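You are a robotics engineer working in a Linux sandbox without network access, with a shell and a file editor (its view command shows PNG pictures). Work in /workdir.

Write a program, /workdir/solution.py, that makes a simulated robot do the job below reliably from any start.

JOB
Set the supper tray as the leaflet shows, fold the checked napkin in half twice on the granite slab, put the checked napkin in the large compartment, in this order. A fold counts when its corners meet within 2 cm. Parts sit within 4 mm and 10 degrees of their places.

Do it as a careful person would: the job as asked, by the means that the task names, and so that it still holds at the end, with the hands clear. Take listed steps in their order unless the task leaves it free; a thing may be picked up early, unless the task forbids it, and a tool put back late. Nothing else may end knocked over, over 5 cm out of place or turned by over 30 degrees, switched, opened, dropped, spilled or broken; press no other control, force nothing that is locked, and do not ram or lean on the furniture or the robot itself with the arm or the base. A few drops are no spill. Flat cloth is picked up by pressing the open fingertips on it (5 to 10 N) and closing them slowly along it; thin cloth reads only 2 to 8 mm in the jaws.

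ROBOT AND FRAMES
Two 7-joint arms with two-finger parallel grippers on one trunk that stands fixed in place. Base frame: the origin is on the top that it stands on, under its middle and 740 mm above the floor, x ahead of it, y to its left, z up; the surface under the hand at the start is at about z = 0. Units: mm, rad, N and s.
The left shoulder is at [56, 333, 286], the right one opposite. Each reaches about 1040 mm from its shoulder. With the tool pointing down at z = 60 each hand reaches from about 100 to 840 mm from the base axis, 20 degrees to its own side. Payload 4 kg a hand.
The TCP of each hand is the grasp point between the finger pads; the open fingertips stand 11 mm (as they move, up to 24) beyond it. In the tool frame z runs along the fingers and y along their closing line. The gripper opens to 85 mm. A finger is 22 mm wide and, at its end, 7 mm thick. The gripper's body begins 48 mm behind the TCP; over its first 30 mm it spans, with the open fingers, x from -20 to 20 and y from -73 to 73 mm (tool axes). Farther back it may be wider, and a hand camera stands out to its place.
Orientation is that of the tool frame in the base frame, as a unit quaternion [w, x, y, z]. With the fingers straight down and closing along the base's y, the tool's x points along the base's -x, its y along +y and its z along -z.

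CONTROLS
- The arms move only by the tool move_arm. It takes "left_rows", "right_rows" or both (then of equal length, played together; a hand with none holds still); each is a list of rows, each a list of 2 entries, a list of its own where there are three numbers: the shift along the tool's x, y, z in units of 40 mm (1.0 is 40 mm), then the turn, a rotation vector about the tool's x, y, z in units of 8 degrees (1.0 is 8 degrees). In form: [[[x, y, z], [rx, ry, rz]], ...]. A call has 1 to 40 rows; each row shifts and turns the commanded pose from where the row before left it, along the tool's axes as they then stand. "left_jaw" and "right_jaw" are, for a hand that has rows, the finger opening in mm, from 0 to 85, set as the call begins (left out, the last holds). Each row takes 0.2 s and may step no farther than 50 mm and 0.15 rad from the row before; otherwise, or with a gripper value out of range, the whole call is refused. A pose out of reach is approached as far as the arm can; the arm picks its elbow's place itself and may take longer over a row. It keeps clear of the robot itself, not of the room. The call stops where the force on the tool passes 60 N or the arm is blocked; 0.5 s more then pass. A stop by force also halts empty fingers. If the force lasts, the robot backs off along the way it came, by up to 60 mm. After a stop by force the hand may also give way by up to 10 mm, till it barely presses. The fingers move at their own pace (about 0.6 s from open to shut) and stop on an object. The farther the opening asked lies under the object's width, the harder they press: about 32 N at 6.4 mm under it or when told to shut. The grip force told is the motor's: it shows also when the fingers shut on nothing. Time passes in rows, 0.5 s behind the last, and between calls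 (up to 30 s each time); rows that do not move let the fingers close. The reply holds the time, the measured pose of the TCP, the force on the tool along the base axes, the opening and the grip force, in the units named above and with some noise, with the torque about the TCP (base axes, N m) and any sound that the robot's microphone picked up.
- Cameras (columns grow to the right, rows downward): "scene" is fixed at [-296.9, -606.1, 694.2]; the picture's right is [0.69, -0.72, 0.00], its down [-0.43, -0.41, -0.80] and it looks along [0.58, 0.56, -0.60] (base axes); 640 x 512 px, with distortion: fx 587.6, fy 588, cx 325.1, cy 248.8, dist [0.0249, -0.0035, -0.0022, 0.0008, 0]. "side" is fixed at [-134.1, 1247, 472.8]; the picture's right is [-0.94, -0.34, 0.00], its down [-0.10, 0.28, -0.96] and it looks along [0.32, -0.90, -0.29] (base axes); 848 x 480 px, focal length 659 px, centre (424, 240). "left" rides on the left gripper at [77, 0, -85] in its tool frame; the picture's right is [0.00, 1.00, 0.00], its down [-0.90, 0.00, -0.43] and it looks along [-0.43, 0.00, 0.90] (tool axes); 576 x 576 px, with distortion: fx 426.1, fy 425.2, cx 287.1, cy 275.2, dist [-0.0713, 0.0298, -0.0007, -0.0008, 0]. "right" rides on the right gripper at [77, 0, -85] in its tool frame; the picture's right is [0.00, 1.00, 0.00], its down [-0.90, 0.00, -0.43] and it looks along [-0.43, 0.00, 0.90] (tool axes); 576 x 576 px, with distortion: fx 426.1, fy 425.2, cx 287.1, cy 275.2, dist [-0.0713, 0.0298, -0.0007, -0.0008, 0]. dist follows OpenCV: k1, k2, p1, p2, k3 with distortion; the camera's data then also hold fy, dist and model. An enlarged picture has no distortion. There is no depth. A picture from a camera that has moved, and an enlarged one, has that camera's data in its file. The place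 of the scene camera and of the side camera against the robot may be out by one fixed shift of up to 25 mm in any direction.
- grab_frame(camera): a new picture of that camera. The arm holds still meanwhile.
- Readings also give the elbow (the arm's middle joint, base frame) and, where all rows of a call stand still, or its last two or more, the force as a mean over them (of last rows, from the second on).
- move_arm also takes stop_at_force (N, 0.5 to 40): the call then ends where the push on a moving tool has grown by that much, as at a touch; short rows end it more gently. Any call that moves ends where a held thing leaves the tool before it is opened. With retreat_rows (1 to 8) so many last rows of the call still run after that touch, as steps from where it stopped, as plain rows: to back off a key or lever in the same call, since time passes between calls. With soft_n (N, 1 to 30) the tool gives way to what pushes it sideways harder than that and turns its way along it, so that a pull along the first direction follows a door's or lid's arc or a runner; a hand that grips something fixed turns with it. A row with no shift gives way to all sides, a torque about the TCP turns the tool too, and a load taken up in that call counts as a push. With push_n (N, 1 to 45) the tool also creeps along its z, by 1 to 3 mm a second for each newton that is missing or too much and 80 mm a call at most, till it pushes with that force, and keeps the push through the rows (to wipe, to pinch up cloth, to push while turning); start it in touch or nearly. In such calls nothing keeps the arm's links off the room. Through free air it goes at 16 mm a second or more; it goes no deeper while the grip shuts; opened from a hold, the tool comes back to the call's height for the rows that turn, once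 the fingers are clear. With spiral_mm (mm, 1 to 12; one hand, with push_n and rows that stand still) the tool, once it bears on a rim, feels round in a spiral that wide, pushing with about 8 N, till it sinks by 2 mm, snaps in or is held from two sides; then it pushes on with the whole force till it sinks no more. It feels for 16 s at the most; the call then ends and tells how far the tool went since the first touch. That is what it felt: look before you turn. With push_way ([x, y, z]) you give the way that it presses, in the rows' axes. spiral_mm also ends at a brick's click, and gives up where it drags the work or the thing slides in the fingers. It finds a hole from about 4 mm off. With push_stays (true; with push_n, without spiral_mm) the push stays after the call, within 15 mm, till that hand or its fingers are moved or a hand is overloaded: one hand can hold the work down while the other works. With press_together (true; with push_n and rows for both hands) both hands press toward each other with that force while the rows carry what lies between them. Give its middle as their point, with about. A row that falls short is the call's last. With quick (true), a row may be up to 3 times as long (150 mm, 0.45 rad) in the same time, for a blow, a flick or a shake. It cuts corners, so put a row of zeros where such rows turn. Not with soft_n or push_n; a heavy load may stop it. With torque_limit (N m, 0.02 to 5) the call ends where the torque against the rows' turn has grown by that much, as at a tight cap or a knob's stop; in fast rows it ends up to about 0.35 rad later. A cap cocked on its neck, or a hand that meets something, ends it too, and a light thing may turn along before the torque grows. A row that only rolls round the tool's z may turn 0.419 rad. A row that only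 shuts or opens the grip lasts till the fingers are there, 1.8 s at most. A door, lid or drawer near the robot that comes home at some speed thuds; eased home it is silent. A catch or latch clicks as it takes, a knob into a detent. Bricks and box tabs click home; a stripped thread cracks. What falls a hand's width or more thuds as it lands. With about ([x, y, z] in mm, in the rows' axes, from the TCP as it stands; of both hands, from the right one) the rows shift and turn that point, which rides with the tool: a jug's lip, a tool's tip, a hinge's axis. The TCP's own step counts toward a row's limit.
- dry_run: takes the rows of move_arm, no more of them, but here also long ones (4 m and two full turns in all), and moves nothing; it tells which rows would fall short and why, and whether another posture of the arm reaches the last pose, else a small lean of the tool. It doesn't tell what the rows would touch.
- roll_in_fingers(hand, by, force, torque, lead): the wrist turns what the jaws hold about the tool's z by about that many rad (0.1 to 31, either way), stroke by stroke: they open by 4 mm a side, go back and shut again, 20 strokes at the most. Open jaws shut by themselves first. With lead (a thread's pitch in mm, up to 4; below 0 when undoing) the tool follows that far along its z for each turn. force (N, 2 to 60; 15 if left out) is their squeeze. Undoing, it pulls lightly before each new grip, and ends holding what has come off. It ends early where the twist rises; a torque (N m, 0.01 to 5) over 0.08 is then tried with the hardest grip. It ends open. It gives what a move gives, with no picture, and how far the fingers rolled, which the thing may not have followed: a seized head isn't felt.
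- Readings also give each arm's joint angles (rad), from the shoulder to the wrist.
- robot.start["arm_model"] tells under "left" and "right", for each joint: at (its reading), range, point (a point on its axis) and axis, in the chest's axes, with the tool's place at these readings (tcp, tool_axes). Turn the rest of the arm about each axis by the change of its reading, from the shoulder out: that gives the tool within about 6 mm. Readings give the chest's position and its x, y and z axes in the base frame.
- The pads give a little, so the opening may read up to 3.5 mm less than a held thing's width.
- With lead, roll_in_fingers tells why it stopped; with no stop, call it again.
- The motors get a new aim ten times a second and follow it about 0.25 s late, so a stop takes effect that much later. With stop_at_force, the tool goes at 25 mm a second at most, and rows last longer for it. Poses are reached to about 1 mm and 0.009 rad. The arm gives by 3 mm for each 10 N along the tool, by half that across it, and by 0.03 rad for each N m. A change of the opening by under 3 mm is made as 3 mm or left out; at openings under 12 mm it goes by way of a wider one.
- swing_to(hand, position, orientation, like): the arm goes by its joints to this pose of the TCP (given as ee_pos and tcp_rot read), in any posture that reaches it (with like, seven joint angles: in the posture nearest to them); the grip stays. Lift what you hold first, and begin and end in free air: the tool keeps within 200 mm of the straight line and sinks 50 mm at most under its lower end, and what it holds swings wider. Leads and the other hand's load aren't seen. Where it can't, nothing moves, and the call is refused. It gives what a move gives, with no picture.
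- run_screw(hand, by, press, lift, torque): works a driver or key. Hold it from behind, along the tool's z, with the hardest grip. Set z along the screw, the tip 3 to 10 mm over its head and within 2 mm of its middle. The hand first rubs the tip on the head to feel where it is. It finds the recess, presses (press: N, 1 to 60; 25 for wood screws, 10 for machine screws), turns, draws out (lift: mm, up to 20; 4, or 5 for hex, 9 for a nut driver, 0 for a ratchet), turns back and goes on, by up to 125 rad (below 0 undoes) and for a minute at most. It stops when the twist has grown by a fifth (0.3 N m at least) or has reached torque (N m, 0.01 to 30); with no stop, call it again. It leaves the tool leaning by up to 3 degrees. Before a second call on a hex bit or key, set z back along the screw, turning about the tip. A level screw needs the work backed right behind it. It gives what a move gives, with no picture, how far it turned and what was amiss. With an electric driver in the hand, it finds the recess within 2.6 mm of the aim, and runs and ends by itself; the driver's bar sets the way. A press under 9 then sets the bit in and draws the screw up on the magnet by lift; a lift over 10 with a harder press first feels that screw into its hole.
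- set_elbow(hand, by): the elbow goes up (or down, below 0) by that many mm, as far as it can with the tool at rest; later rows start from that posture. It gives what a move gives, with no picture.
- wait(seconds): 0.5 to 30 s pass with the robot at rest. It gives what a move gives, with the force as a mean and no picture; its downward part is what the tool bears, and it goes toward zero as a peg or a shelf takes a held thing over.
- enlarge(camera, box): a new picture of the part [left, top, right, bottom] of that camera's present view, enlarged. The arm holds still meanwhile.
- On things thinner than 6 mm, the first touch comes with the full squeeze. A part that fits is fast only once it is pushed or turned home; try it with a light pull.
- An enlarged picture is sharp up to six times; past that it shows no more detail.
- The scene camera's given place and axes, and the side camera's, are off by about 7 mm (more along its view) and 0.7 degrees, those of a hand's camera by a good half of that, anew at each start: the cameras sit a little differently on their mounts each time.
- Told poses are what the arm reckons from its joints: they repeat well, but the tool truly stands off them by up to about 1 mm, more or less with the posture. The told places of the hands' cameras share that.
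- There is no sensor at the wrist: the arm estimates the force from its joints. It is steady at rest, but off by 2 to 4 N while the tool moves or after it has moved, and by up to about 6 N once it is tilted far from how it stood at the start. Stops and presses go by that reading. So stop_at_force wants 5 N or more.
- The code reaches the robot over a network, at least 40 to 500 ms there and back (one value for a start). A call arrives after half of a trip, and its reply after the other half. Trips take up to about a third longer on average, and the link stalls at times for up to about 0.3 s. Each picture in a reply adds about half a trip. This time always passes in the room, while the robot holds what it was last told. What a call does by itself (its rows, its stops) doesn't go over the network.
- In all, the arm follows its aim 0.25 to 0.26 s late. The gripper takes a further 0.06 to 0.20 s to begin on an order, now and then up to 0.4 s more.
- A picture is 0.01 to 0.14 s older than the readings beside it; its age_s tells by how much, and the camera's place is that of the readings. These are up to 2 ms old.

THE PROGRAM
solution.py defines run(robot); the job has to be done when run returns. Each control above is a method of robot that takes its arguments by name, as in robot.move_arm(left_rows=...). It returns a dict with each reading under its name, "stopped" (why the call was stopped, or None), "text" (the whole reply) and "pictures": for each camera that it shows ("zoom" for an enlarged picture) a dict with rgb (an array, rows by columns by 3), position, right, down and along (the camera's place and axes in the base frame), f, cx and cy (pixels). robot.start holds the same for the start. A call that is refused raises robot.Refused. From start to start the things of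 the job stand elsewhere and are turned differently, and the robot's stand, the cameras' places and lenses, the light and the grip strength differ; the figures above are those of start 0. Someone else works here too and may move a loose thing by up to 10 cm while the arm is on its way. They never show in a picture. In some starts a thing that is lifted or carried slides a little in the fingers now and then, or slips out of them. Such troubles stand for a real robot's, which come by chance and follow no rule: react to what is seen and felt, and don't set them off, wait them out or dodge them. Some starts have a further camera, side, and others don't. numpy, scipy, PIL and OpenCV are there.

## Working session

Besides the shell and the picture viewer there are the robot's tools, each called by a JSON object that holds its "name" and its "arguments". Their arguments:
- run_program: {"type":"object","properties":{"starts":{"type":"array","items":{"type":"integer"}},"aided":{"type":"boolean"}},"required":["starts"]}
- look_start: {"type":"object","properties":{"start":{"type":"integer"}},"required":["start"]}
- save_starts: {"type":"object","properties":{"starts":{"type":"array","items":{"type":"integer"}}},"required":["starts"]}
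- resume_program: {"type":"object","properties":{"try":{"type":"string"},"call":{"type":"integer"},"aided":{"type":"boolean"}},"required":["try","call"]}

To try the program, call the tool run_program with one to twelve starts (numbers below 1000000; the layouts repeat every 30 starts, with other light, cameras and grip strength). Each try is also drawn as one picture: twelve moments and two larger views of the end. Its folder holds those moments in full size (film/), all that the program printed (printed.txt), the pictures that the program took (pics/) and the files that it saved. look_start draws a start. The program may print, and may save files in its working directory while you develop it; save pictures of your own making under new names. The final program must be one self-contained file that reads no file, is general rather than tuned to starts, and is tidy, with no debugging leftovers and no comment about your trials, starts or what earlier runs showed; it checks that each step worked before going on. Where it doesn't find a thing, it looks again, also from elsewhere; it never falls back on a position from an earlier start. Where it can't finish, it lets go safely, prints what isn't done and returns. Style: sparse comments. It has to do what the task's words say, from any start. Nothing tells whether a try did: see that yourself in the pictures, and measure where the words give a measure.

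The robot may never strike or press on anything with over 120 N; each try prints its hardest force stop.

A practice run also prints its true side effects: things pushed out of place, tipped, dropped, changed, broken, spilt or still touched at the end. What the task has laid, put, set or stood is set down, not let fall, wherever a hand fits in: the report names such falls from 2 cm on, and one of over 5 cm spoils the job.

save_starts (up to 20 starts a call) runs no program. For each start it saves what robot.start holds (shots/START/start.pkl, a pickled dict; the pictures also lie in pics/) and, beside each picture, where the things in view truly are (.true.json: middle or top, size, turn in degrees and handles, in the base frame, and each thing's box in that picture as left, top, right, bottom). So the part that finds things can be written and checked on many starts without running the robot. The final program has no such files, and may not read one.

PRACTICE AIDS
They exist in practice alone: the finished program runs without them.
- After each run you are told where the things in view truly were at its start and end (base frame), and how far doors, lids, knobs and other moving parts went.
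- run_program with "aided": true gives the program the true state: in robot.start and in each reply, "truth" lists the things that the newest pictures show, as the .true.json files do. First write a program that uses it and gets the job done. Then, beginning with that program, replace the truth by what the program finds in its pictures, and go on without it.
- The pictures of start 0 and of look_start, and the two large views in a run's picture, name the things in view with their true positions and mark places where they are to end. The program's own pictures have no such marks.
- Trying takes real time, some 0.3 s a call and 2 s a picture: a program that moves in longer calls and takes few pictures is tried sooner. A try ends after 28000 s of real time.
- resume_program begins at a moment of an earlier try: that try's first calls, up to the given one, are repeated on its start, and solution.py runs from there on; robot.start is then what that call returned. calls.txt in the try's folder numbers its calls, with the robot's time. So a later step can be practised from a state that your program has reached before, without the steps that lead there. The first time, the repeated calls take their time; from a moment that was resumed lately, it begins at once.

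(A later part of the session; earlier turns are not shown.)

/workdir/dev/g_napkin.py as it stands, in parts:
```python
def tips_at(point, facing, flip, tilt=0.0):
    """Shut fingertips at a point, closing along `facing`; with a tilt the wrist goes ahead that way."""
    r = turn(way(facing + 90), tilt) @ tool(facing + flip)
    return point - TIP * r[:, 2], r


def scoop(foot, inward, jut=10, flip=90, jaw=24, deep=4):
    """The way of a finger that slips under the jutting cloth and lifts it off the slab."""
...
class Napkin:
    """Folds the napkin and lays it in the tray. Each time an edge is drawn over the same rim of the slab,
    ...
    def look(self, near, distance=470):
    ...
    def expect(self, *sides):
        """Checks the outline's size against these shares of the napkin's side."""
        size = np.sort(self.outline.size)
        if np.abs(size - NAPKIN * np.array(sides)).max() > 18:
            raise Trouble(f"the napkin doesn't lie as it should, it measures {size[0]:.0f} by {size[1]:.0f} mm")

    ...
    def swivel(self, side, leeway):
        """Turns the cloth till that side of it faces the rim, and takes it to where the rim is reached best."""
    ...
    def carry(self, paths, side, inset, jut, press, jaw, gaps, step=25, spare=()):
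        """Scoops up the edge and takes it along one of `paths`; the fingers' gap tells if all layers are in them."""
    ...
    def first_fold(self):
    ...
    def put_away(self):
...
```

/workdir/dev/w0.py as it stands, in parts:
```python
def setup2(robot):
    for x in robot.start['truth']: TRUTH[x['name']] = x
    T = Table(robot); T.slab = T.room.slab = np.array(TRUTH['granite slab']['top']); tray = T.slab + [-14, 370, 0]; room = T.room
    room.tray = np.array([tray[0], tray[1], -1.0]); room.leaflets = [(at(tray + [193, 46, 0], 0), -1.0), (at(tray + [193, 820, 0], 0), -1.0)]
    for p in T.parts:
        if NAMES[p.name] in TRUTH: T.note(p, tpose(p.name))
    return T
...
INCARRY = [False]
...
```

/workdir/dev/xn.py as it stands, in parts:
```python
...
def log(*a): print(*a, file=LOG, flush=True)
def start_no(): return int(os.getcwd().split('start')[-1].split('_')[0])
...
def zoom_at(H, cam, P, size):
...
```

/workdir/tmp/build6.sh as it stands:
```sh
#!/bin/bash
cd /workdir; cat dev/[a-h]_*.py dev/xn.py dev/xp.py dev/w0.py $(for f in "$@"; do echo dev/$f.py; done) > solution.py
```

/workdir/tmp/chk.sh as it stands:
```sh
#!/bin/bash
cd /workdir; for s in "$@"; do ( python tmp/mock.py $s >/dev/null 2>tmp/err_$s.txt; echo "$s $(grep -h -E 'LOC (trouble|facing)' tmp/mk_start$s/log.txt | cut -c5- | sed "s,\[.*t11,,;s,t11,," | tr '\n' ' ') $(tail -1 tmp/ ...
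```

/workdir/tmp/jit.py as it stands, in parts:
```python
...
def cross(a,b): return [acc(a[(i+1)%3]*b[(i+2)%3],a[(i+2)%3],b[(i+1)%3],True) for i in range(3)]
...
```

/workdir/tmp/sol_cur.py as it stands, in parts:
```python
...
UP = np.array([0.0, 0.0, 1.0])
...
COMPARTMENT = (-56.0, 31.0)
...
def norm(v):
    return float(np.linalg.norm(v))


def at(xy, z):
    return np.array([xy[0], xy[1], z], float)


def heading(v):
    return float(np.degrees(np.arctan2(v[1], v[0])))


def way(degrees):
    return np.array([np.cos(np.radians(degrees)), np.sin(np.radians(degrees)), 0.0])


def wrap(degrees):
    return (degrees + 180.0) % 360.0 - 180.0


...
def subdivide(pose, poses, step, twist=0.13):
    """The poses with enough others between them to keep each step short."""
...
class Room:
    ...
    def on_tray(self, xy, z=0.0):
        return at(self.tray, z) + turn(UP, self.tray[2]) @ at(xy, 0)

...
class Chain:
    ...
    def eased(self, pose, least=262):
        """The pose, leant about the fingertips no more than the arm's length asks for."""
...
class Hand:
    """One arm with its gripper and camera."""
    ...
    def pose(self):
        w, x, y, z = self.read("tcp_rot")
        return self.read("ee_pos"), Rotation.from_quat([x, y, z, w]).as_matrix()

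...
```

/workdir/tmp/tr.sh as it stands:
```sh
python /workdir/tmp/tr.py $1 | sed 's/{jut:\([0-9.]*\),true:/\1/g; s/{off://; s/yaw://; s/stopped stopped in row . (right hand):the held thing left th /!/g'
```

View /workdir/tmp/m070.png

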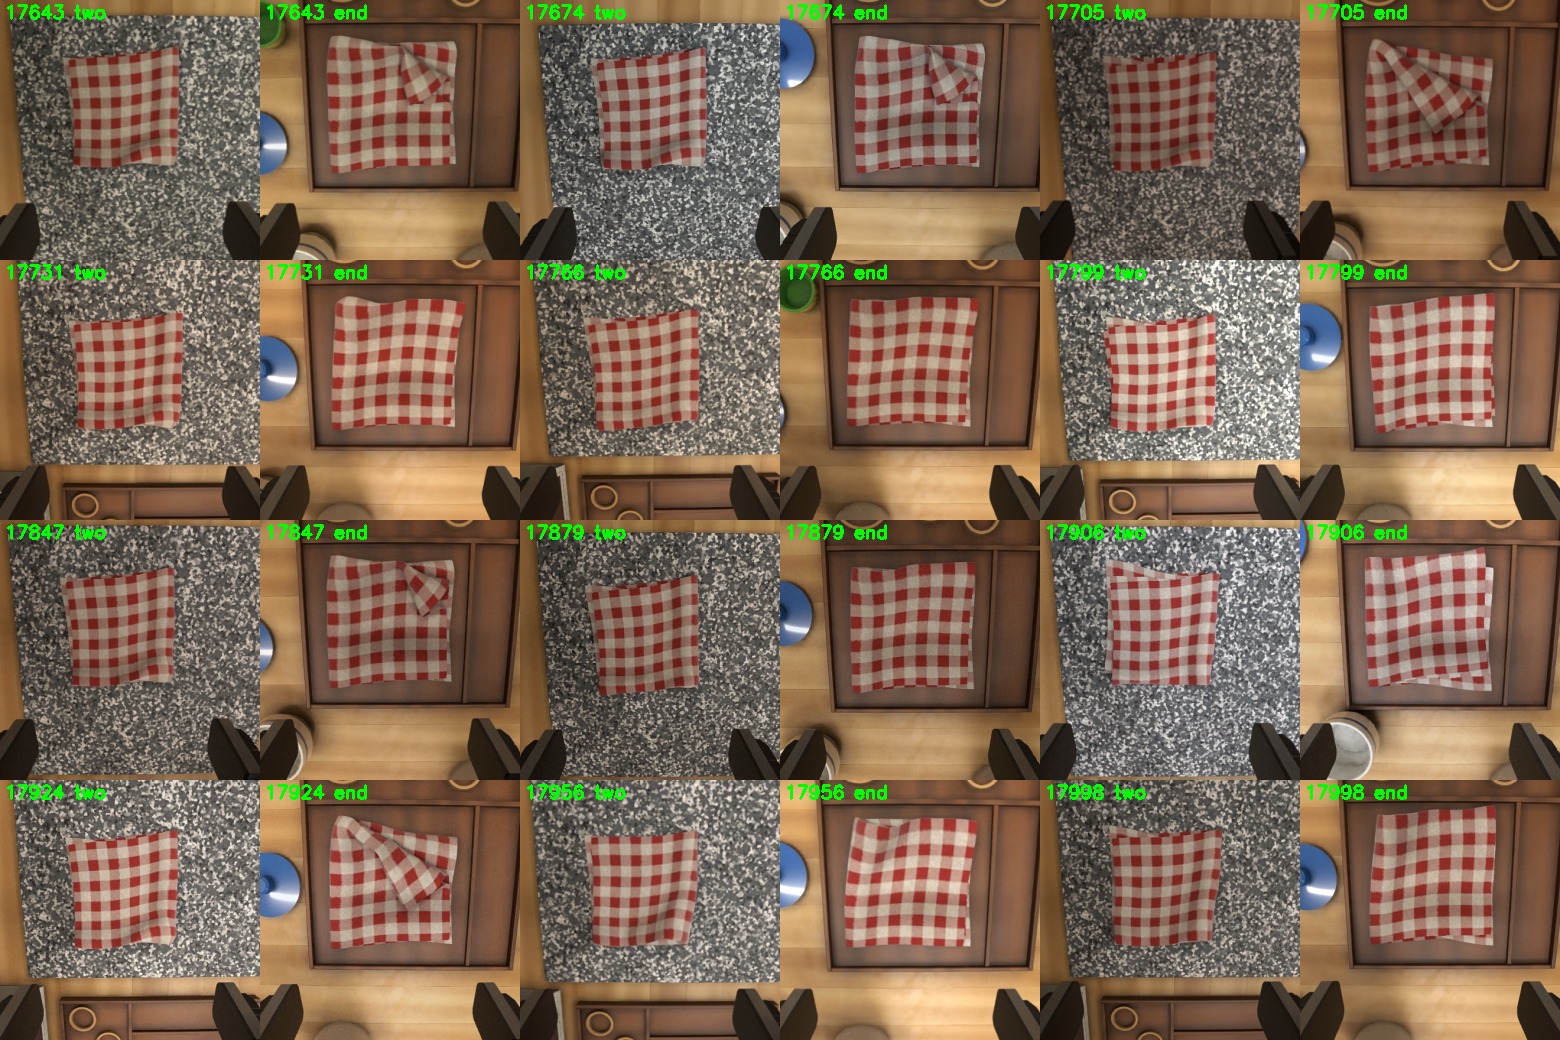

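View /workdir/tmp/m067.png

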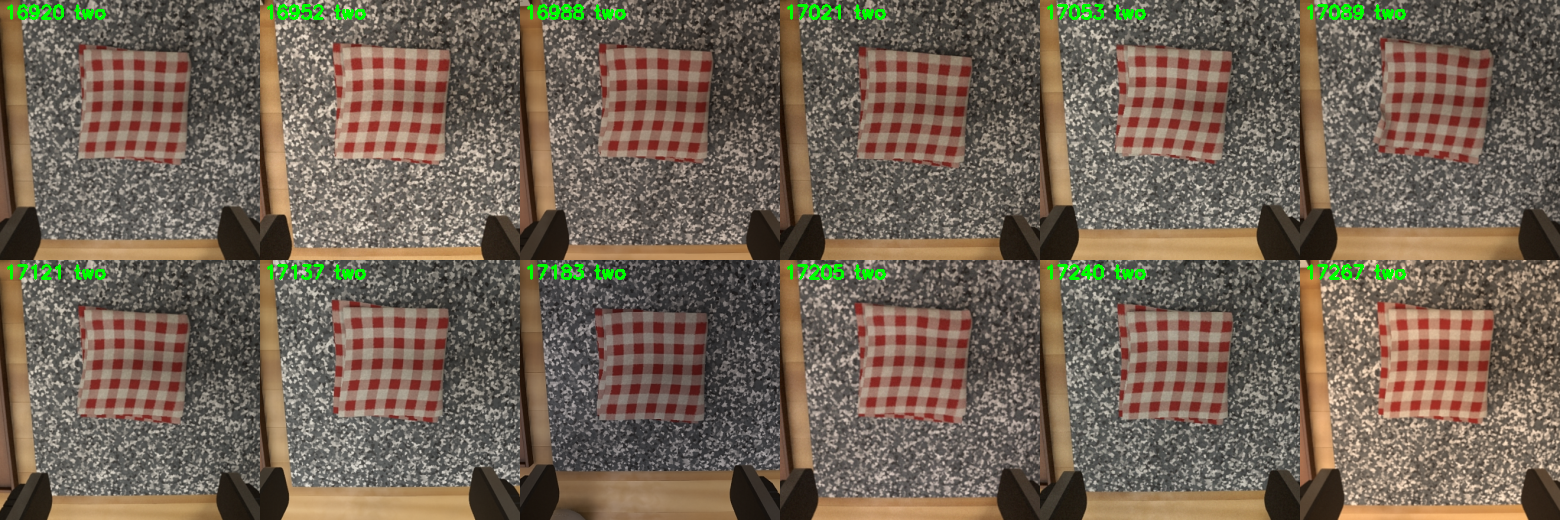

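```bash
cd /workdir; for d in runs/067_start16952 runs/070_start17643; do echo $d; awk '/LOC one/{f=1} /LOC two/{f=0} f' $d/log.txt | sed 's/ F \[.*gap/ gap/; s/ real.*//' | cut -c1-200 | grep -v grab_frame; done; sed -n '/    def drag/,/^    def [a-z_]*(self/p' dev/a_motion.py dev/b_view.py; grep -n "def " dev/a_motion.py
```

```text
runs/067_start16952
LOC one [-4, 5] [1, 4] t26 {'size': [160, 320]}
71.8 move_arm right {'right_rows': 10, 'right_jaw': 80.0} -> [366.3, -125.9, 66.4] gap 80.4 0.2 q [0.55, 0.53, -0.04, 2.09, 0.04, 0.52, -0.62] 
73.0 move_arm right {'right_rows': 3} -> [365.2, -126.5, 24.6] gap 80.4 0.0 q [0.56, 0.63, -0.03, 2.13, 0.05, 0.38, -0.63] 
74.3 move_arm right {'right_rows': 3, 'push_n': 5.9} -> [365.2, -126.5, 22.6] gap 80.4 0.2 q [0.56, 0.64, -0.03, 2.13, 0.05, 0.37, -0.63] 
77.7 move_arm right {'right_rows': 14, 'push_n': 5.9} -> [405.5, -189.9, 21.8] gap 81.3 2.3 q [0.07, 0.7, -0.44, 2.09, 0.63, 0.48, 0.56] 
78.7 move_arm right {'right_rows': 2} -> [405.0, -190.5, 64.6] gap 80.4 0.0 q [0.0, 0.61, -0.53, 2.07, 0.55, 0.6, 0.63] 
81.5 move_arm right {'right_rows': 10, 'right_jaw': 85.0} -> [405.4, -244.3, 379.5] gap 85.2 0.0 q [-0.71, 0.14, -0.86, 1.56, -0.13, 1.46, 1.41] 
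84.8 move_arm right {'right_rows': 10, 'right_jaw': 80.0} -> [391.6, -302.6, 66.4] gap 80.4 0.1 q [-0.31, 0.55, -0.52, 2.19, 0.53, 0.52, 0.95] 
86.2 move_arm right {'right_rows': 3} -> [392.5, -303.5, 25.1] gap 80.4 0.0 q [-0.2, 0.64, -0.38, 2.22, 0.64, 0.39, 0.84] 
87.4 move_arm right {'right_rows': 3, 'push_n': 4.2} -> [392.8, -303.2, 22.3] gap 80.4 0.7 q [-0.19, 0.65, -0.37, 2.22, 0.64, 0.38, 0.83] 
89.0 move_arm right {'right_rows': 5, 'push_n': 4.2} -> [391.8, -326.6, 22.0] gap 80.7 1.2 q [-0.29, 0.65, -0.4, 2.23, 0.67, 0.38, 0.94] 
90.0 move_arm right {'right_rows': 2} -> [391.0, -327.3, 65.5] gap 80.4 0.0 q [-0.4, 0.55, -0.54, 2.2, 0.56, 0.52, 1.03] 
92.7 move_arm right {'right_rows': 10, 'right_jaw': 85.0} -> [402.4, -298.7, 380.3] gap 85.2 0.0 q [-0.89, 0.14, -0.88, 1.56, -0.13, 1.5, 1.57] 
95.9 move_arm right {'right_rows': 11, 'right_jaw': 85.0} -> [359.8, -254.5, 451.2] gap 85.2 0.0 q [-1.0, -0.22, -0.8, 1.54, -0.35, 1.62, 0.92] 
99.8 move_arm right {'right_rows': 12, 'right_jaw': 24.0} -> [377.6, -390.2, 85.0] gap 24.3 0.1 q [-1.09, 0.82, -0.56, 1.96, -0.26, 0.89, 0.79] 
101.4 move_arm right {'right_rows': 5} -> [377.7, -390.6, 30.9] gap 24.3 0.1 q [-1.06, 0.95, -0.52, 1.97, -0.23, 0.77, 0.83] 
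104.6 move_arm right {'right_rows': 13} -> [378.5, -367.8, 39.8] gap 24.3 0.1 q [-1.04, 0.92, -0.54, 2.02, -0.27, 0.72, 0.81] 
105.8 move_arm right {'right_rows': 1, 'right_jaw': 0.0} -> [378.4, -367.8, 39.8] gap 2.1 32.6 q [-1.04, 0.92, -0.54, 2.02, -0.27, 0.72, 0.81] 
LOC shut 2.1
111.6 move_arm right {'right_rows': 25} -> [396.6, -71.6, 47.3] gap 2.1 33.2 q [0.98, 0.89, 0.17, 1.53, 0.22, 1.14, -1.0] 
112.8 move_arm right {'right_rows': 1, 'right_jaw': 22.0} -> [396.8, -71.6, 47.4] gap 21.9 0.0 q [0.98, 0.89, 0.17, 1.53, 0.22, 1.14, -1.0] 
114.3 move_arm right {'right_rows': 4} -> [397.4, -59.5, 139.1] gap 21.9 0.1 q [0.99, 0.76, 0.17, 1.44, 0.22, 1.36, -0.96] 
117.2 move_arm right {'right_rows': 8, 'right_jaw': 85.0} -> [346.0, -130.2, 290.9] gap 85.2 0.0 q [0.91, 0.0, 0.16, 1.94, 0.19, 1.04, -0.86] 
runs/070_start17643
LOC one [-5, 7] [0, 4] t25 {'size': [161, 322]}
77.2 move_arm right {'right_rows': 10, 'right_jaw': 80.0} -> [409.7, -591.8, 66.6] gap 80.5 0.1 q [-0.35, 0.65, 0.44, 1.88, -0.41, 0.7, -0.53] 
78.4 move_arm right {'right_rows': 3} -> [408.9, -593.3, 25.1] gap 80.5 0.0 q [-0.39, 0.74, 0.38, 1.9, -0.46, 0.6, -0.48] 
79.6 move_arm right {'right_rows': 3, 'push_n': 4.6} -> [409.7, -593.5, 22.2] gap 81.2 2.3 q [-0.39, 0.74, 0.38, 1.9, -0.47, 0.59, -0.48] 
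83.3 move_arm right {'right_rows': 16, 'push_n': 4.6} -> [351.1, -656.2, 22.2] gap 81.2 1.8 q [-0.35, 0.84, 0.77, 1.91, -0.86, 0.76, -1.52] 
85.1 move_arm right {'right_rows': 2} -> [350.2, -656.4, 64.1] gap 80.5 0.1 q [-0.3, 0.76, 0.84, 1.89, -0.76, 0.84, -1.59] 
89.1 move_arm right {'right_rows': 17, 'right_jaw': 85.0} -> [350.9, -601.4, 381.1] gap 85.1 0.1 q [0.12, 0.1, 0.82, 1.57, 0.11, 1.35, -0.91] 
93.7 move_arm right {'right_rows': 18, 'right_jaw': 80.0} -> [243.8, -661.4, 66.4] gap 80.5 0.0 q [-0.48, 0.67, 0.85, 2.08, -0.76, 0.73, -1.33] 
95.0 move_arm right {'right_rows': 3} -> [245.5, -661.8, 24.6] gap 80.5 0.1 q [-0.56, 0.75, 0.74, 2.1, -0.88, 0.64, -1.23] 
96.2 move_arm right {'right_rows': 3, 'push_n': 4.1} -> [246.0, -662.0, 22.5] gap 80.8 1.4 q [-0.56, 0.76, 0.73, 2.1, -0.9, 0.63, -1.22] 
98.2 move_arm right {'right_rows': 7, 'push_n': 4.1} -> [210.8, -661.8, 22.3] gap 80.8 1.5 q [-0.65, 0.73, 0.72, 2.16, -0.93, 0.59, -1.14] 
99.1 move_arm right {'right_rows': 2} -> [210.6, -661.3, 65.0] gap 80.5 0.0 q [-0.56, 0.65, 0.84, 2.14, -0.79, 0.7, -1.26] 
101.7 move_arm right {'right_rows': 10, 'right_jaw': 85.0} -> [343.2, -657.3, 380.1] gap 85.1 0.1 q [-0.16, 0.56, 1.14, 1.15, -0.29, 1.82, -1.95] 
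107.4 move_arm right {'right_rows': 20, 'right_jaw': 24.0} -> [145.0, -660.9, 85.7] gap 24.5 0.1 q [-1.95, 0.67, -0.03, 2.18, -0.96, 0.86, 1.2] 
108.9 move_arm right {'right_rows': 5} -> [146.0, -660.3, 30.8] gap 24.5 0.0 q [-1.98, 0.83, -0.06, 2.19, -1.07, 0.74, 1.37] 
112.1 move_arm right {'right_rows': 13} -> [171.6, -660.8, 39.7] gap 24.5 0.2 q [-1.92, 0.8, -0.09, 2.2, -1.1, 0.72, 1.33] 
113.3 move_arm right {'right_rows': 1, 'right_jaw': 0.0} -> [171.6, -660.8, 39.9] gap 2.0 24.2 q [-1.92, 0.8, -0.09, 2.2, -1.1, 0.72, 1.33] 
LOC shut 2.0
118.8 move_arm right {'right_rows': 24} -> [476.2, -657.4, 47.7] gap 2.0 23.7 q [-0.22, 1.18, 0.77, 1.02, -0.37, 1.5, -0.71] 
120.0 move_arm right {'right_rows': 1, 'right_jaw': 22.0} -> [476.2, -657.5, 47.6] gap 22.0 0.1 q [-0.22, 1.18, 0.77, 1.02, -0.37, 1.49, -0.71] 
121.3 move_arm right {'right_rows': 4} -> [487.9, -657.0, 140.3] gap 22.0 0.1 q [-0.23, 1.09, 0.81, 0.89, -0.34, 1.7, -0.7] 
124.2 move_arm right {'right_rows': 8, 'right_jaw': 85.0} -> [399.1, -605.2, 291.2] gap 85.1 0.1 q [0.24, 0.35, 1.07, 1.69, -0.15, 1.12, -0.75] 
    def drag(self, point, shift, alongs, spins=(0,), jaw=80, spare=()):
        """Draws and turns a flat thing with two fingertips on its top, in line with one of `alongs`."""
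        options = []
        for along, flip, spin in product(alongs, (90, -90), spins):
            path = [(point + share * shift + (reach_of_tips(jaw) + z) * UP, tool(heading(along) + flip + share * spin))
                    for share, z in ((0, 45), (0, 3), (0.33, 0), (0.67, 0), (1, 0), (1, 45))]
            path = [self.chain.eased(pose, 280) for pose in path] if jaw < 20 else path
            options.append((abs(self.polar(path[0])[3] - self.polar(self.pose)[3]) / 900, path))
        path = self.reach(options, jaw, spare)
        self.move(path[1:2], step=20)
        force = float(np.clip(4 + self.read("ft_force")[2], 3, 14))
        self.stay(3, push_n=force)
        for _ in range(3):
            done = np.argmin([norm((p - self.pose[0])[:2]) + 100 * norm(r - self.pose[1]) for p, r in path[1:4]])
            rest = [(at(p, self.pose[0][2]), r) for p, r in path[2 + done:5]]
            if not self.move(rest, step=8, settle=1, push_n=force):
                break
        self.move([raised(self.pose, 45)], step=25)

    def picture(self):
38:def unit(v):
43:def norm(v):
47:def at(xy, z):
51:def heading(v):
55:def way(degrees):
59:def wrap(degrees):
63:def turn(axis, degrees):
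67:def tool(yaw, pitch=0.0):
72:def upright(r):
77:def compose(a, b):
81:def inverse(pose):
85:def raised(pose, by):
89:def reach_of_tips(gap):
93:def disc(radius):
97:def hand_boxes(gap):
109:def hand_points(gap):
118:def between(a, b, count):
124:def subdivide(pose, poses, step, twist=0.13):
133:def rows_through(pose, poses):
144:    def __init__(self):
149:    def on_tray(self, xy, z=0.0):
152:    def level(self, point):
155:    def over_tray(self, points):
162:    def uneven(self, points):
168:    def distance(self, points, spare=()):
185:    def clearance(self, poses, gap, spare=(), load=None):
194:    def __init__(self, start, side):
206:    def forward(self, q):
216:    def approach(self, q, pose, rounds):
229:    def strain(self, q, miss, points):
239:    def stretch(self, pose):
244:    def eased(self, pose, least=262):
253:    def postures(self, pose):
264:    def follow(self, q, poses, spare=0):
278:    def plan(self, poses, near):
292:    def __init__(self, robot, readings, room, side):
298:    def read(self, name):
302:    def pose(self):
307:    def joints(self):
311:    def gap(self):
314:    def call(self, control, **arguments):
319:    def rows(self, rows, jaw=None, **options):
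324:    def stay(self, count=1, **options):
327:    def move(self, poses, step=40.0, settle=0, **options):
339:    def swing(self, pose, q):
347:    def polar(self, pose):
356:    def cartesian(self, polar):
361:    def arc(self, a, b):
365:    def travel(self, poses, jaw=None):
372:        def over(polar, z, radii=None):
376:        def free(path):
379:        def climbs(polar):
410:    def park(self):
415:    def back_off(self, jaw, by):
420:    def let_go(self):
426:    def easiest(self, options, gap, spare=(), margin=4.0):
438:    def reach(self, options, jaw, spare=()):
446:    def drag(self, point, shift, alongs, spins=(0,), jaw=80, spare=()):
465:    def picture(self):
468:    def look_at(self, target, distance, yaws=range(0, 360, 30), leans=(0, 12, 25, 40), raise_by=12.0):
```

```bash
cd /workdir; for n in 072 065 066; do echo "== $n"; bash tmp/tr.sh $n; done; sed -n 194,290p dev/a_motion.py
```

```text
== 072
18363 3 !g0.0 g0.0 !g1.6 one [44,21] [-48,9] t33 | g1.6 g2.0 two [-1,-43] [21,6] [7,-40] sp 54 t45 | f-90 g2.9 end [-41,-5] [61,-168] t66 [12,14],ext:111,[164,185]} trouble the napkin doesnt lie as it should,it measures 164 b 
18391 1 g1.6 one [12,34] [-86,5] t47 | g1.6 g1.6 g1.6 g1.9 two [-21,13] [12,79] [19,-5] sp 84 t45 | f-91 g1.3 f-91 g2.6 end [21,14] [78,-23] [7,-24] sp 82 t36 [18,3],ext:98,[160,165]} 
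18424 4 g1.4 one [6,-2] [-4,-9] t26 | g2.2 two [4,-3] [15,-2] [23,-6] sp 24 t33 | f-91 g3.2 end [0,-9] [1,-15] [-1,-20] sp 20 t34 [5,1],ext:87,[155,163]} 
18456 6 g0.0 g8.4 g1.5 one [1,105] [-84,50] t48 | g0.8 g1.5 g1.5 g2.0 two [-53,-8] [70,-4] [16,-93] sp 123 t47 | trouble the napkin doesnt lie as it should,it measures 142 b 
18485 5 dbg right clear [78,69,67,68,72,78] strain [0.01,0.23,0.56,0 dbg right clear [78,69,67,68,73,78] strain [0.14,0.42,0.56,0 trouble the arm cant reach there 
18519 9 g1.7 one [9,1] [-7,-7] t28 | g1.9 two [0,-5] [10,-5] [16,-13] sp 21 t29 | f-91 g3.1 end [-3,-5] [0,-19] [-2,-22] sp 22 t31 [5,-17],ext:103,[156,156]} 
18566 26 dbg right clear [89,89,87,88,77,91] strain [0.0,0.1,0.46,0.7 dbg right clear [89,89,87,88,91,91] strain [0.02,0.28,0.62,0 trouble the arm cant reach there 
18584 14 g0.0 g0.0 g2.0 one [121,85] [-131,125] t36 | trouble the napkin doesnt lie as it should,it measures 165 b 
18622 22 g1.6 one [-9,21] [-20,-2] t39 | g1.6 g1.6 g1.6 g2.0 two [-56,32] [24,23] [24,6] sp 84 t35 | f-91 g2.9 end [-7,55] [30,-20] [22,-21] sp 84 t32 [2,3],ext:100,[158,175]} 
18646 16 g0.4 g1.4 one [-13,41] [-80,38] t43 | g1.4 g1.4 g1.4 g1.4 g1.4 trouble the napkins edge couldnt be taken 
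18672 12 g1.6 one [-5,36] [-121,26] t49 | g1.6 g1.6 g1.6 g1.6 g1.6 trouble the napkins edge couldnt be taken 
18718 28 g1.6 one [-7,20] [-7,-4] t43 | g2.0 two [1,-20] [5,-21] [8,-29] sp 30 t46 | f-90 g3.2 end [-17,-1] [-12,-4] [-20,-7] sp 21 t42 [7,5],ext:95,[155,159]} 
== 065
16200 0 g1.5 one [-4,5] [2,3] t26 | g1.9 two [-1,5] [-2,4] [-8,5] sp 9 t34 | f-91 g3.0 end [2,-6] [2,-7] [67,-74] sp 100 t24 [3,2],ext:88,[157,160]} 
16232 2 g1.5 one [-6,2] [7,1] t26 | g2.0 two [2,7] [1,4] [-2,10] sp 10 t31 | f-90 g2.7 end [-3,-8] [-2,-8] [58,-79] sp 99 t25 [13,5],ext:93,[157,160]} 
16268 8 g1.5 one [-2,7] [0,6] t26 | g2.0 two [-2,3] [2,2] [-5,1] sp 7 t30 | !f-91 g2.8 end [4,-3] [-1,-6] [62,-75] sp 97 t25 [6,8],ext:91,[159,159]} 
16301 11 g1.4 one [-3,5] [2,4] t26 | g2.2 two [4,4] [2,-1] [-4,1] sp 9 t32 | f-91 g3.2 end [-3,-24] [-13,-47] [0,-69] sp 69 t35 [9,-3],ext:96,[157,158]} 
16333 13 g1.5 one [-5,3] [4,2] t26 | g2.1 two [11,14] [2,8] [-1,12] sp 18 t32 | f-91 g2.7 end [-5,-8] [0,-10] [44,-65] sp 78 t29 [4,5],ext:88,[160,158]} 
16369 19 g1.6 one [-3,3] [10,0] t26 | g2.0 two [2,4] [2,4] [-1,13] sp 13 t32 | f-90 g2.8 end [-2,-6] [-2,-8] [3,-17] sp 17 t30 [-7,4],ext:90,[158,160]} 
16401 21 g1.6 one [-6,1] [9,-1] t26 | g1.9 two [2,8] [2,5] [-2,11] sp 11 t32 | f-91 g2.9 end [1,-7] [2,-5] [5,-12] sp 13 t26 [3,4],ext:90,[157,160]} 
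16417 7 g1.6 one [-1,2] [10,0] t26 | g2.0 two [1,3] [3,3] [0,14] sp 14 t31 | f-90 g3.2 end [-2,-6] [-4,-8] [0,-18] sp 18 t29 [1,6],ext:88,[158,162]} 
16441 1 g1.7 one [-1,6] [6,3] t26 | g2.0 two [1,2] [4,-6] [-1,1] sp 9 t65 | f-91 g2.9 end [2,-1] [-1,-6] [9,5] sp 15 t42 [7,-5],ext:88,[159,160]} 
16473 3 g1.7 one [-2,4] [5,3] t25 | g2.0 two [1,2] [2,-8] [-2,-2] sp 10 t38 | f-90 g2.9 end [1,2] [-3,-4] [3,2] sp 8 t31 [6,-6],ext:94,[161,161]} 
16504 4 g1.6 one [-6,5] [0,3] t25 | g1.9 two [0,6] [4,-2] [0,0] sp 9 t49 | f-90 g2.9 end [6,0] [2,-6] [6,1] sp 8 t32 [5,-6],ext:87,[160,157]} 
16536 6 g1.6 one [-6,4] [6,1] t26 | g1.9 two [4,5] [1,-10] [0,-3] sp 15 t52 | f-91 g3.2 end [9,-4] [1,-7] [8,-5] sp 10 t34 [8,-5],ext:89,[159,160]} 
== 066
16560 0 g1.7 one [3,9] [3,8] t26 | g2.0 two [-4,-3] [0,-7] [-9,-6] sp 11 t31 | 
   {} [4,2] [1,6] [10,4] sp 11 t30 {jut:12.1} f-91 g3.2 <0/3/3/10 1/4/4/9 3/4/8/22 3/3/6/13 6/6/8/15> 
16592 2 g1.7 one [-4,3] [4,3] t26 | g2.0 two [5,7] [3,-1] [-1,2] sp 9 t33 | 
   {short:18} [-6,-7] [-3,1] [1,-3] sp 9 t30 {jut:11.2} f-91 g2.9 <6/4/2/5 5/8/8/64 7/10/14/52 5/11/17/59 9/10/21/48> 
16628 8 g1.6 one [-2,7] [0,6] t26 | g1.9 two [0,5] [-1,5] [-8,5] sp 9 t33 | 
   {jut:16,deep:4} [-1,-5] [1,-5] [7,-5] sp 9 t33 {jut:14.6} f-90 g2.9 <2/0/8/10 1/0/8/14 4/3/10/24 3/2/10/26 2/1/6/32> 
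16661 11 g1.7 one [-3,6] [3,4] t26 | !g2.1 two [-2,6] [3,6] [-3,7] sp 8 t31 | 
   {short:18,jut:14,deep:6,L:2} [2,-6] [-2,-6] [4,-7] sp 8 t31 {jut:13.4} f-91 g3.1 <1/2/5/8 8/10/25/18 4/5/27/22 12/8/26/23 13/8/26/28> 
16693 13 g1.6 one [-1,6] [7,3] t26 | g2.5 g1.9 two [3,1] [1,4] [-3,13] sp 13 t35 | 
   {} ![-4,-4] [-2,-9] [1,-17] sp 17 t35 {jut:13.1} f-91 g3.1 <3/3/9/12 3/4/10/11 4/4/10/11 4/4/12/12 3/2/8/11> 
16729 19 g1.7 one [-2,8] [2,5] t26 | g2.0 two [0,5] [-1,3] [-7,4] sp 8 t32 | 
   {short:18} [-1,-6] [1,-3] [6,-5] sp 8 t33 {jut:12.5} f-91 g2.9 <1/1/7/7 1/0/7/7 2/1/11/15 1/1/9/16 4/3/12/16> 
16761 21 g1.5 one [-4,4] [5,3] t26 | g2.0 two [0,5] [0,5] [-6,8] sp 10 t33 | 
   {jut:16,deep:4} [-1,-6] [-1,-6] [5,-9] sp 10 t33 {jut:15.1} f-91 g2.7 <13/18/17/69 14/17/17/120 17/17/19/191 15/19/17/226 13/26/13/231> 
16777 7 g1.6 one [-3,5] [3,4] t26 | g2.1 two [-3,5] [7,5] [1,5] sp 10 t28 | 
   {short:18,jut:14,deep:6,L:2} [4,-4] [-6,-4] [0,-4] sp 10 t28 {jut:14.3} f-90 g2.8 <2/5/6/6 4/6/7/9 2/5/5/4 6/6/8/9 5/4/3/12> 
16801 1 g1.5 one [-3,6] [5,3] t26 | g2.0 two [0,4] [1,-4] [-2,2] sp 8 t37 | 
   {} [-1,-3] [-1,5] [1,-1] sp 8 t33 {jut:12.5} f-91 g2.7 <2/6/4/7 1/6/3/6 2/5/13/6 2/6/18/7 2/4/23/7> 
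16845 15 g1.5 one [1,7] [2,7] t26 | g2.1 two [2,1] [-3,-4] [-9,-2] sp 11 t37 | 
   {short:18} [-2,-2] [3,2] [10,0] sp 12 t32 {jut:13.2} f-91 g3.3 <3/1/3/9 4/2/4/9 2/2/23/10 2/2/25/8 5/5/33/9> 
16878 18 g1.7 one [2,5] [7,5] t26 | g2.0 two [0,-3] [-5,-6] [-11,0] sp 11 t33 | 
   {jut:16,deep:4} [0,3] [5,6] [11,-1] sp 12 t32 {jut:15.5} f-91 g10.6 [-6,-8] [-5,-8] [7,-16] sp 17 t31 {jut:16.0} f-91 g3.3 <7/3/30/10 7/4/34/11 5/3/37/12 6/3/39/11 6/3/33/11> 
16907 17 g1.6 one [-1,5] [6,4] t26 | g1.9 two [2,3] [2,-4] [-2,3] sp 8 t34 | 
   {short:18,jut:14,deep:6,L:2} [-3,-4] [-2,2] [2,-4] sp 7 t28 {jut:12.8} f-91 g3.2 <4/3/3/8 5/6/17/20 7/7/24/27 11/9/25/26 9/8/17/36> 
    def __init__(self, start, side):
        model = start["arm_model"][side]
        origin, chest = np.array(start["chest position"]), np.array(start["chest axes"])
        self.rest = np.array(model["at"])
        self.limits = np.array(model["range"])
        self.points = np.array(model["point"]) @ chest + origin
        self.axes = np.array([unit(a) for a in model["axis"]]) @ chest
        self.tcp = np.array(model["tcp"]) @ chest + origin
        self.frame = Rotation.from_matrix((np.array(model["tool_axes"]) @ chest).T).as_matrix()
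        self.skews = [np.cross(np.eye(3), a) for a in self.axes]
        self.base, self.shoulder = self.points[:2]

    def forward(self, q):
        r, t = np.tile(np.eye(3), (len(q), 1, 1)), np.zeros((len(q), 3))
        points, axes = np.zeros((2, len(q), 7, 3))
        for i, k in enumerate(self.skews):
            points[:, i], axes[:, i] = r @ self.points[i] + t, r @ self.axes[i]
            d = (q[:, i] - self.rest[i])[:, None, None]
            r = r @ (np.eye(3) + np.sin(d) * k + (1 - np.cos(d)) * (k @ k))
            t = points[:, i] - r @ self.points[i]
        return r @ self.tcp + t, r @ self.frame, points, axes

    def approach(self, q, pose, rounds):
        """Least joint motion toward a pose, as the arm's own controller goes."""
        for i in range(rounds + 1):
            p, r, points, axes = self.forward(q)
            error = np.hstack([(pose[0] - p) / 300,
                               Rotation.from_matrix(pose[1] @ r.transpose(0, 2, 1)).as_rotvec()])
            if i == rounds:
                return q, np.linalg.norm(error, axis=1) * 300, points
            jac = np.concatenate([np.cross(axes, p[:, None] - points) / 300, axes], axis=2)
            gram = jac.transpose(0, 2, 1) @ jac + 1e-4 * np.eye(6)
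            dq = (jac @ np.linalg.solve(gram, error[..., None]))[..., 0]
            q = q + dq / np.maximum(1, np.abs(dq).max(axis=1, keepdims=True) / 0.4)

    def strain(self, q, miss, points):
        """0 for an easy posture; 1 and more is not to be used."""
        room = np.minimum(q - self.limits[:, 0], self.limits[:, 1] - q)
        room[:, 3] = np.minimum(room[:, 3], (q[:, 3] - 0.25) / 2)
        tight = np.array([0.35, 0.25, 0.35, 0.03, 0.35, 0.08, 0.35])
        easy = np.array([0.9, 0.8, 0.9, 0.14, 0.9, 0.3, 0.8])
        joints = np.clip((easy - room) / (easy - tight), 0, None).max(axis=1)
        elbow = np.clip((520 - points[:, 3, 2]) / 260, 0, None)
        return np.maximum.reduce([joints, elbow, np.clip(miss / 2 - 0.5, 0, None)])

    def stretch(self, pose):
        """A quick guess at the strain, from the wrist's distance to the shoulder."""
        span = norm(pose[0] - 310 * pose[1][:, 2] - self.shoulder)
        return max((330 - span) / 85, (span - 620) / 95, 0)

    def eased(self, pose, least=262):
        """The pose, leant about the fingertips no more than the arm's length asks for."""
        tip, back = pose[0] + TIP * pose[1][:, 2], -pose[1][:, 2]
        home, length = self.shoulder - tip, 310 + TIP
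        span = np.clip(norm(length * back - home), least, 702)
        wanted = np.arccos(np.clip((home @ home + length ** 2 - span ** 2) / (2 * length * norm(home)), -1, 1))
        r = turn(np.cross(home, back), np.degrees(wanted - np.arccos(unit(home) @ back))) @ pose[1]
        return tip - TIP * r[:, 2], r

    def postures(self, pose):
        wrist = pose[0] - 310 * pose[1][:, 2] - self.base
        lean = heading(np.cross(self.axes[1], UP))
        q1 = self.rest[0] + np.radians(wrap(heading(wrist) - lean)) * np.sign(self.axes[0, 2])
        seeds = np.array([[q1 + 0.5 * s * k, 0.6, s, 1.6, 0.0, q6, q7] for s, k in
                          ((0, 0), (0.7, 1), (0.7, -1), (-0.7, 1), (-0.7, -1))
                          for q6 in (0.9, -0.4) for q7 in (-1.5, 1.5)])
        q, miss, points = self.approach(seeds, pose, 22)
        q = np.radians(wrap(np.degrees(q)))
        return q[(self.strain(q, miss, points) < 1) & (q[:, 1] > -0.6)]

    def follow(self, q, poses, spare=0):
        """The worst strain on the way through the poses but the first few, from each posture in q."""
        worst = np.zeros(len(q))
        for i, pose in enumerate(poses):
            before = q
            q, miss, points = self.approach(q, pose, 2)
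            if i < min(spare, len(poses) - 1):
                continue
            jump = np.clip(np.abs(q - before).max(axis=1) / 0.35 - 1, 0, None)
            worst = np.maximum.reduce([worst, self.strain(q, miss, points), jump])
            if worst.min() >= 1:
                break
        return worst

    def plan(self, poses, near):
        """The posture from which the poses are followed best, and its strain."""
        q = self.postures(poses[0])
        if not len(q):
            return None, np.inf
        strain = self.follow(q, subdivide(poses[0], poses, 40))
        rank = strain + 0.02 * np.linalg.norm(q - near, axis=1) + 0.08 * np.abs(q[:, 2]) + 9 * (strain >= 1)
        best = int(np.argmin(rank))
        return q[best], float(strain[best])


class Hand:
    """One arm with its gripper and camera."""
```

```bash
cd /workdir; ls runs | grep ^068; ls runs/068_start100*/ | head -20; cat tmp/pn.py; diff <(sed -n '/def lay_paths/,/return options/p;/def put_away/,$p' old/v64/g_napkin.py) <(sed -n '/def lay_paths/,/return options/p;/def put_away/,$p' dev/g_napkin.py)
```

```text
068_start100380
068_start100411
068_start100442
068_start100473
068_start100507
068_start100543
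068_start100575
068_start100606
068_start100642
068_start100673
068_start100704
068_start100738
runs/068_start100380/:
calls.txt
film
film.png
pics
printed.txt
solution.py

runs/068_start100411/:
calls.txt
film
film.png
pics
printed.txt
solution.py

runs/068_start100442/:
calls.txt
film
film.png
"""last pictures of several runs: pn.py NNN count start..."""
from off import *
from mont import mont
k=int(sys.argv[2]); ims=[];lb=[]
for s in sys.argv[3:]:
    P=pics(glob.glob('/workdir/runs/%s_start%s'%(sys.argv[1],s))[0])[-k:]
    ims+=[cv2.convertScaleAbs(cv2.imread(p),alpha=1.15) for p in P]; lb+=['%s %s'%(s[-3:],os.path.basename(p)[:-4]) for p in P]
c=min(k,5) if k>1 else 4
mont(ims,'/workdir/tmp/m1.png',c,2.7/c,lb)
2c2
<         """Ways to let the folded napkin hang from its loose edges and trail it into the compartment."""
---
>         """Ways to let the folded napkin hang plumb from its loose edges and trail it into the compartment."""
6c6
<             end = box + (71 - jut) * way(facing) + offset * way(facing + 90)
---
>             end = box + (67 - jut) * way(facing) + offset * way(facing + 90)
8c8
<                     for far, z, tilt in ((15, 60, 35), (45, 120, 20), (90, 195, 0), (110, 255, 0))]
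---
>                     for far, z, tilt in ((46, 60, 22), (72, 95, 8), (115, 145, 0), (135, 190, 0), (135, 255, 0))]
10,11c10,11
<                     for far, z, tilt in ((190, 255, 0), (190, 190, 0), (150, 148, 0), (80, 72, 5), (40, 40, 12),
<                                          (12, 22, 22), (0, 14, 28))]
---
>                     for far, z, tilt in ((185, 255, 0), (185, 190, 0), (140, 146, 0), (100, 108, 0), (63, 72, 3),
>                                          (30, 40, 12), (9, 22, 22), (0, 14, 28))]
13c13
<                 path = scoop(foot, inward, jut, -flip, 40, 12) + lift + land
---
>                 path = scoop(foot, inward, jut, -flip, 40, 20) + lift + land
19c19,20
<         self.carry(self.lay_paths, self.aside, inset=60, jut=12.5, press=48, jaw=40, gaps=(2.45, 3.5), spare=("tray",))
---
>         self.carry(self.lay_paths, self.aside, inset=72, jut=12.5, press=48, jaw=40, gaps=(2.45, 4.2), step=16,
>                    spare=("tray",))
21c22
<         self.smooth(box, 330)
---
>         self.look(box, 330)
24a26,27
>         if see_flap(self.view, self.outline) is not None:
>             raise Trouble("a corner of the napkin has flipped back")
```

```bash
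cd /workdir; cat > dev/w10.py <<'E'

LAY = {}
def lay_paths(self, foot, jut):
    chain, inward, box, options = self.hand.chain, self.inward, self.room.on_tray(COMPARTMENT), []
    offset = 0.45 * (foot - self.centre) @ np.cross(UP, -inward)
    for facing, flip, lean in product(self.room.tray[2] + np.array([90, 0, -90]), (90, -90), (28, 18, 8)):
        end = box + (67 - jut) * way(facing) + offset * way(facing + 90)
        lift = [chain.eased(tips_at(at(foot + far * inward, z), heading(-inward), flip, tilt)) for far, z, tilt in LAY['lift']]
        land = [chain.eased(tips_at(at(end - far * way(facing), z), facing, flip, min(tilt, lean)))
                for (far, z), tilt in zip(((185, 255), (185, 190), (140, 146), (100, 108), (63, 72), (30, 40), (9, 22), (0, 14)), LAY['land'])]
        if min(norm((p - chain.base)[:2]) for p, _ in subdivide(lift[-1], land, 40)) > 190:
            path = scoop(foot, inward, jut, -flip, 40, 20) + lift + land
            options.append((abs(wrap(facing - heading(-inward))) / 400 + (28 - lean) / 60, path))
    return options
Napkin.lay_paths = lay_paths
_move0 = Hand.move
def _move1(H, poses, step=40.0, settle=0, **k):
    if INCARRY[0] and step == 16 and len(poses) > 8 and not os.environ.get('MOCK'):
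        n = len(LAY['lift'])
        for part in (poses[:2], poses[2:n], poses[n:n + 4]):
            _move0(H, part, step); zoom_at(H, 'scene', H.pose[0] - min(H.pose[0][2] / 2, 100) * UP, 300)
        poses = poses[n + 4:]
    return _move0(H, poses, step, settle, **k)
Hand.move = _move1
def second(N, inset, rise, short, drift):
    side = -N.aside
    N.swivel(side, 60)
    N.carry(partial(N.fold_paths, side, slant=0, pivot=0, rise=rise, short=short, drift=drift), side, inset=inset, jut=10.5, press=48, jaw=24, gaps=(1.75, 2.5))
    N.look(N.centre + 80 * N.inward, 380); N.expect(0.5, 0.5)
def run(robot):
    T = setup2(robot); N = Napkin(T); V = (start_no() // 30) % 3; log('LOC variant', '%d/%d' % (start_no() % 30, V))
    LAY.update([dict(lift=((46, 60, 32), (72, 95, 22), (115, 145, 12), (135, 190, 8), (135, 255, 8)), land=(8, 8, 6, 4, 5, 12, 22, 28)),
                dict(lift=((15, 60, 35), (45, 120, 20), (90, 195, 0), (110, 255, 0)), land=(0, 0, 0, 0, 3, 12, 22, 28)),
                dict(lift=((40, 60, 38), (62, 100, 30), (100, 155, 24), (120, 195, 20), (120, 255, 20)), land=(20, 20, 16, 14, 14, 16, 22, 28))][V])
    try: N.first_fold(); second(N, 76, 44, 6, -2); N.put_away()
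    except Trouble as e: log('LOC trouble', e)
E
bash tmp/build6.sh w10; grep -n "enlarge\|environ" tmp/mock.py | head; MOCK=1 bash tmp/chk.sh 18723 18751 18784 18786; python -c "
print([18720+30*i+l for i,l in enumerate([3,1,4,6,5,9,12,22,14,26,16,28])], 18720//30%3)"
```

```text
18:        s.c[:,2]=30 if os.environ.get("UP") else s.c[:,2]
60:    def enlarge(s,camera,box): return {'pictures':{'zoom':s.start['pictures'].get(camera)},'truth':s.truth(),'text':''}
65:os.environ["MOCK"]="1"; S.see_rim=lambda v,near,n,reach:(S.at([t for t in R.t0 if t["name"]=="granite slab"][0]["top"],0)-193*n,n)
18751 facing -91 trouble a corner of the napkin has flipped back  
18723 facing -90 trouble a corner of the napkin has flipped back  
18784 facing -90  
18786 facing -91  
[18723, 18751, 18784, 18816, 18845, 18879, 18912, 18952, 18974, 19016, 19036, 19078] 0
```

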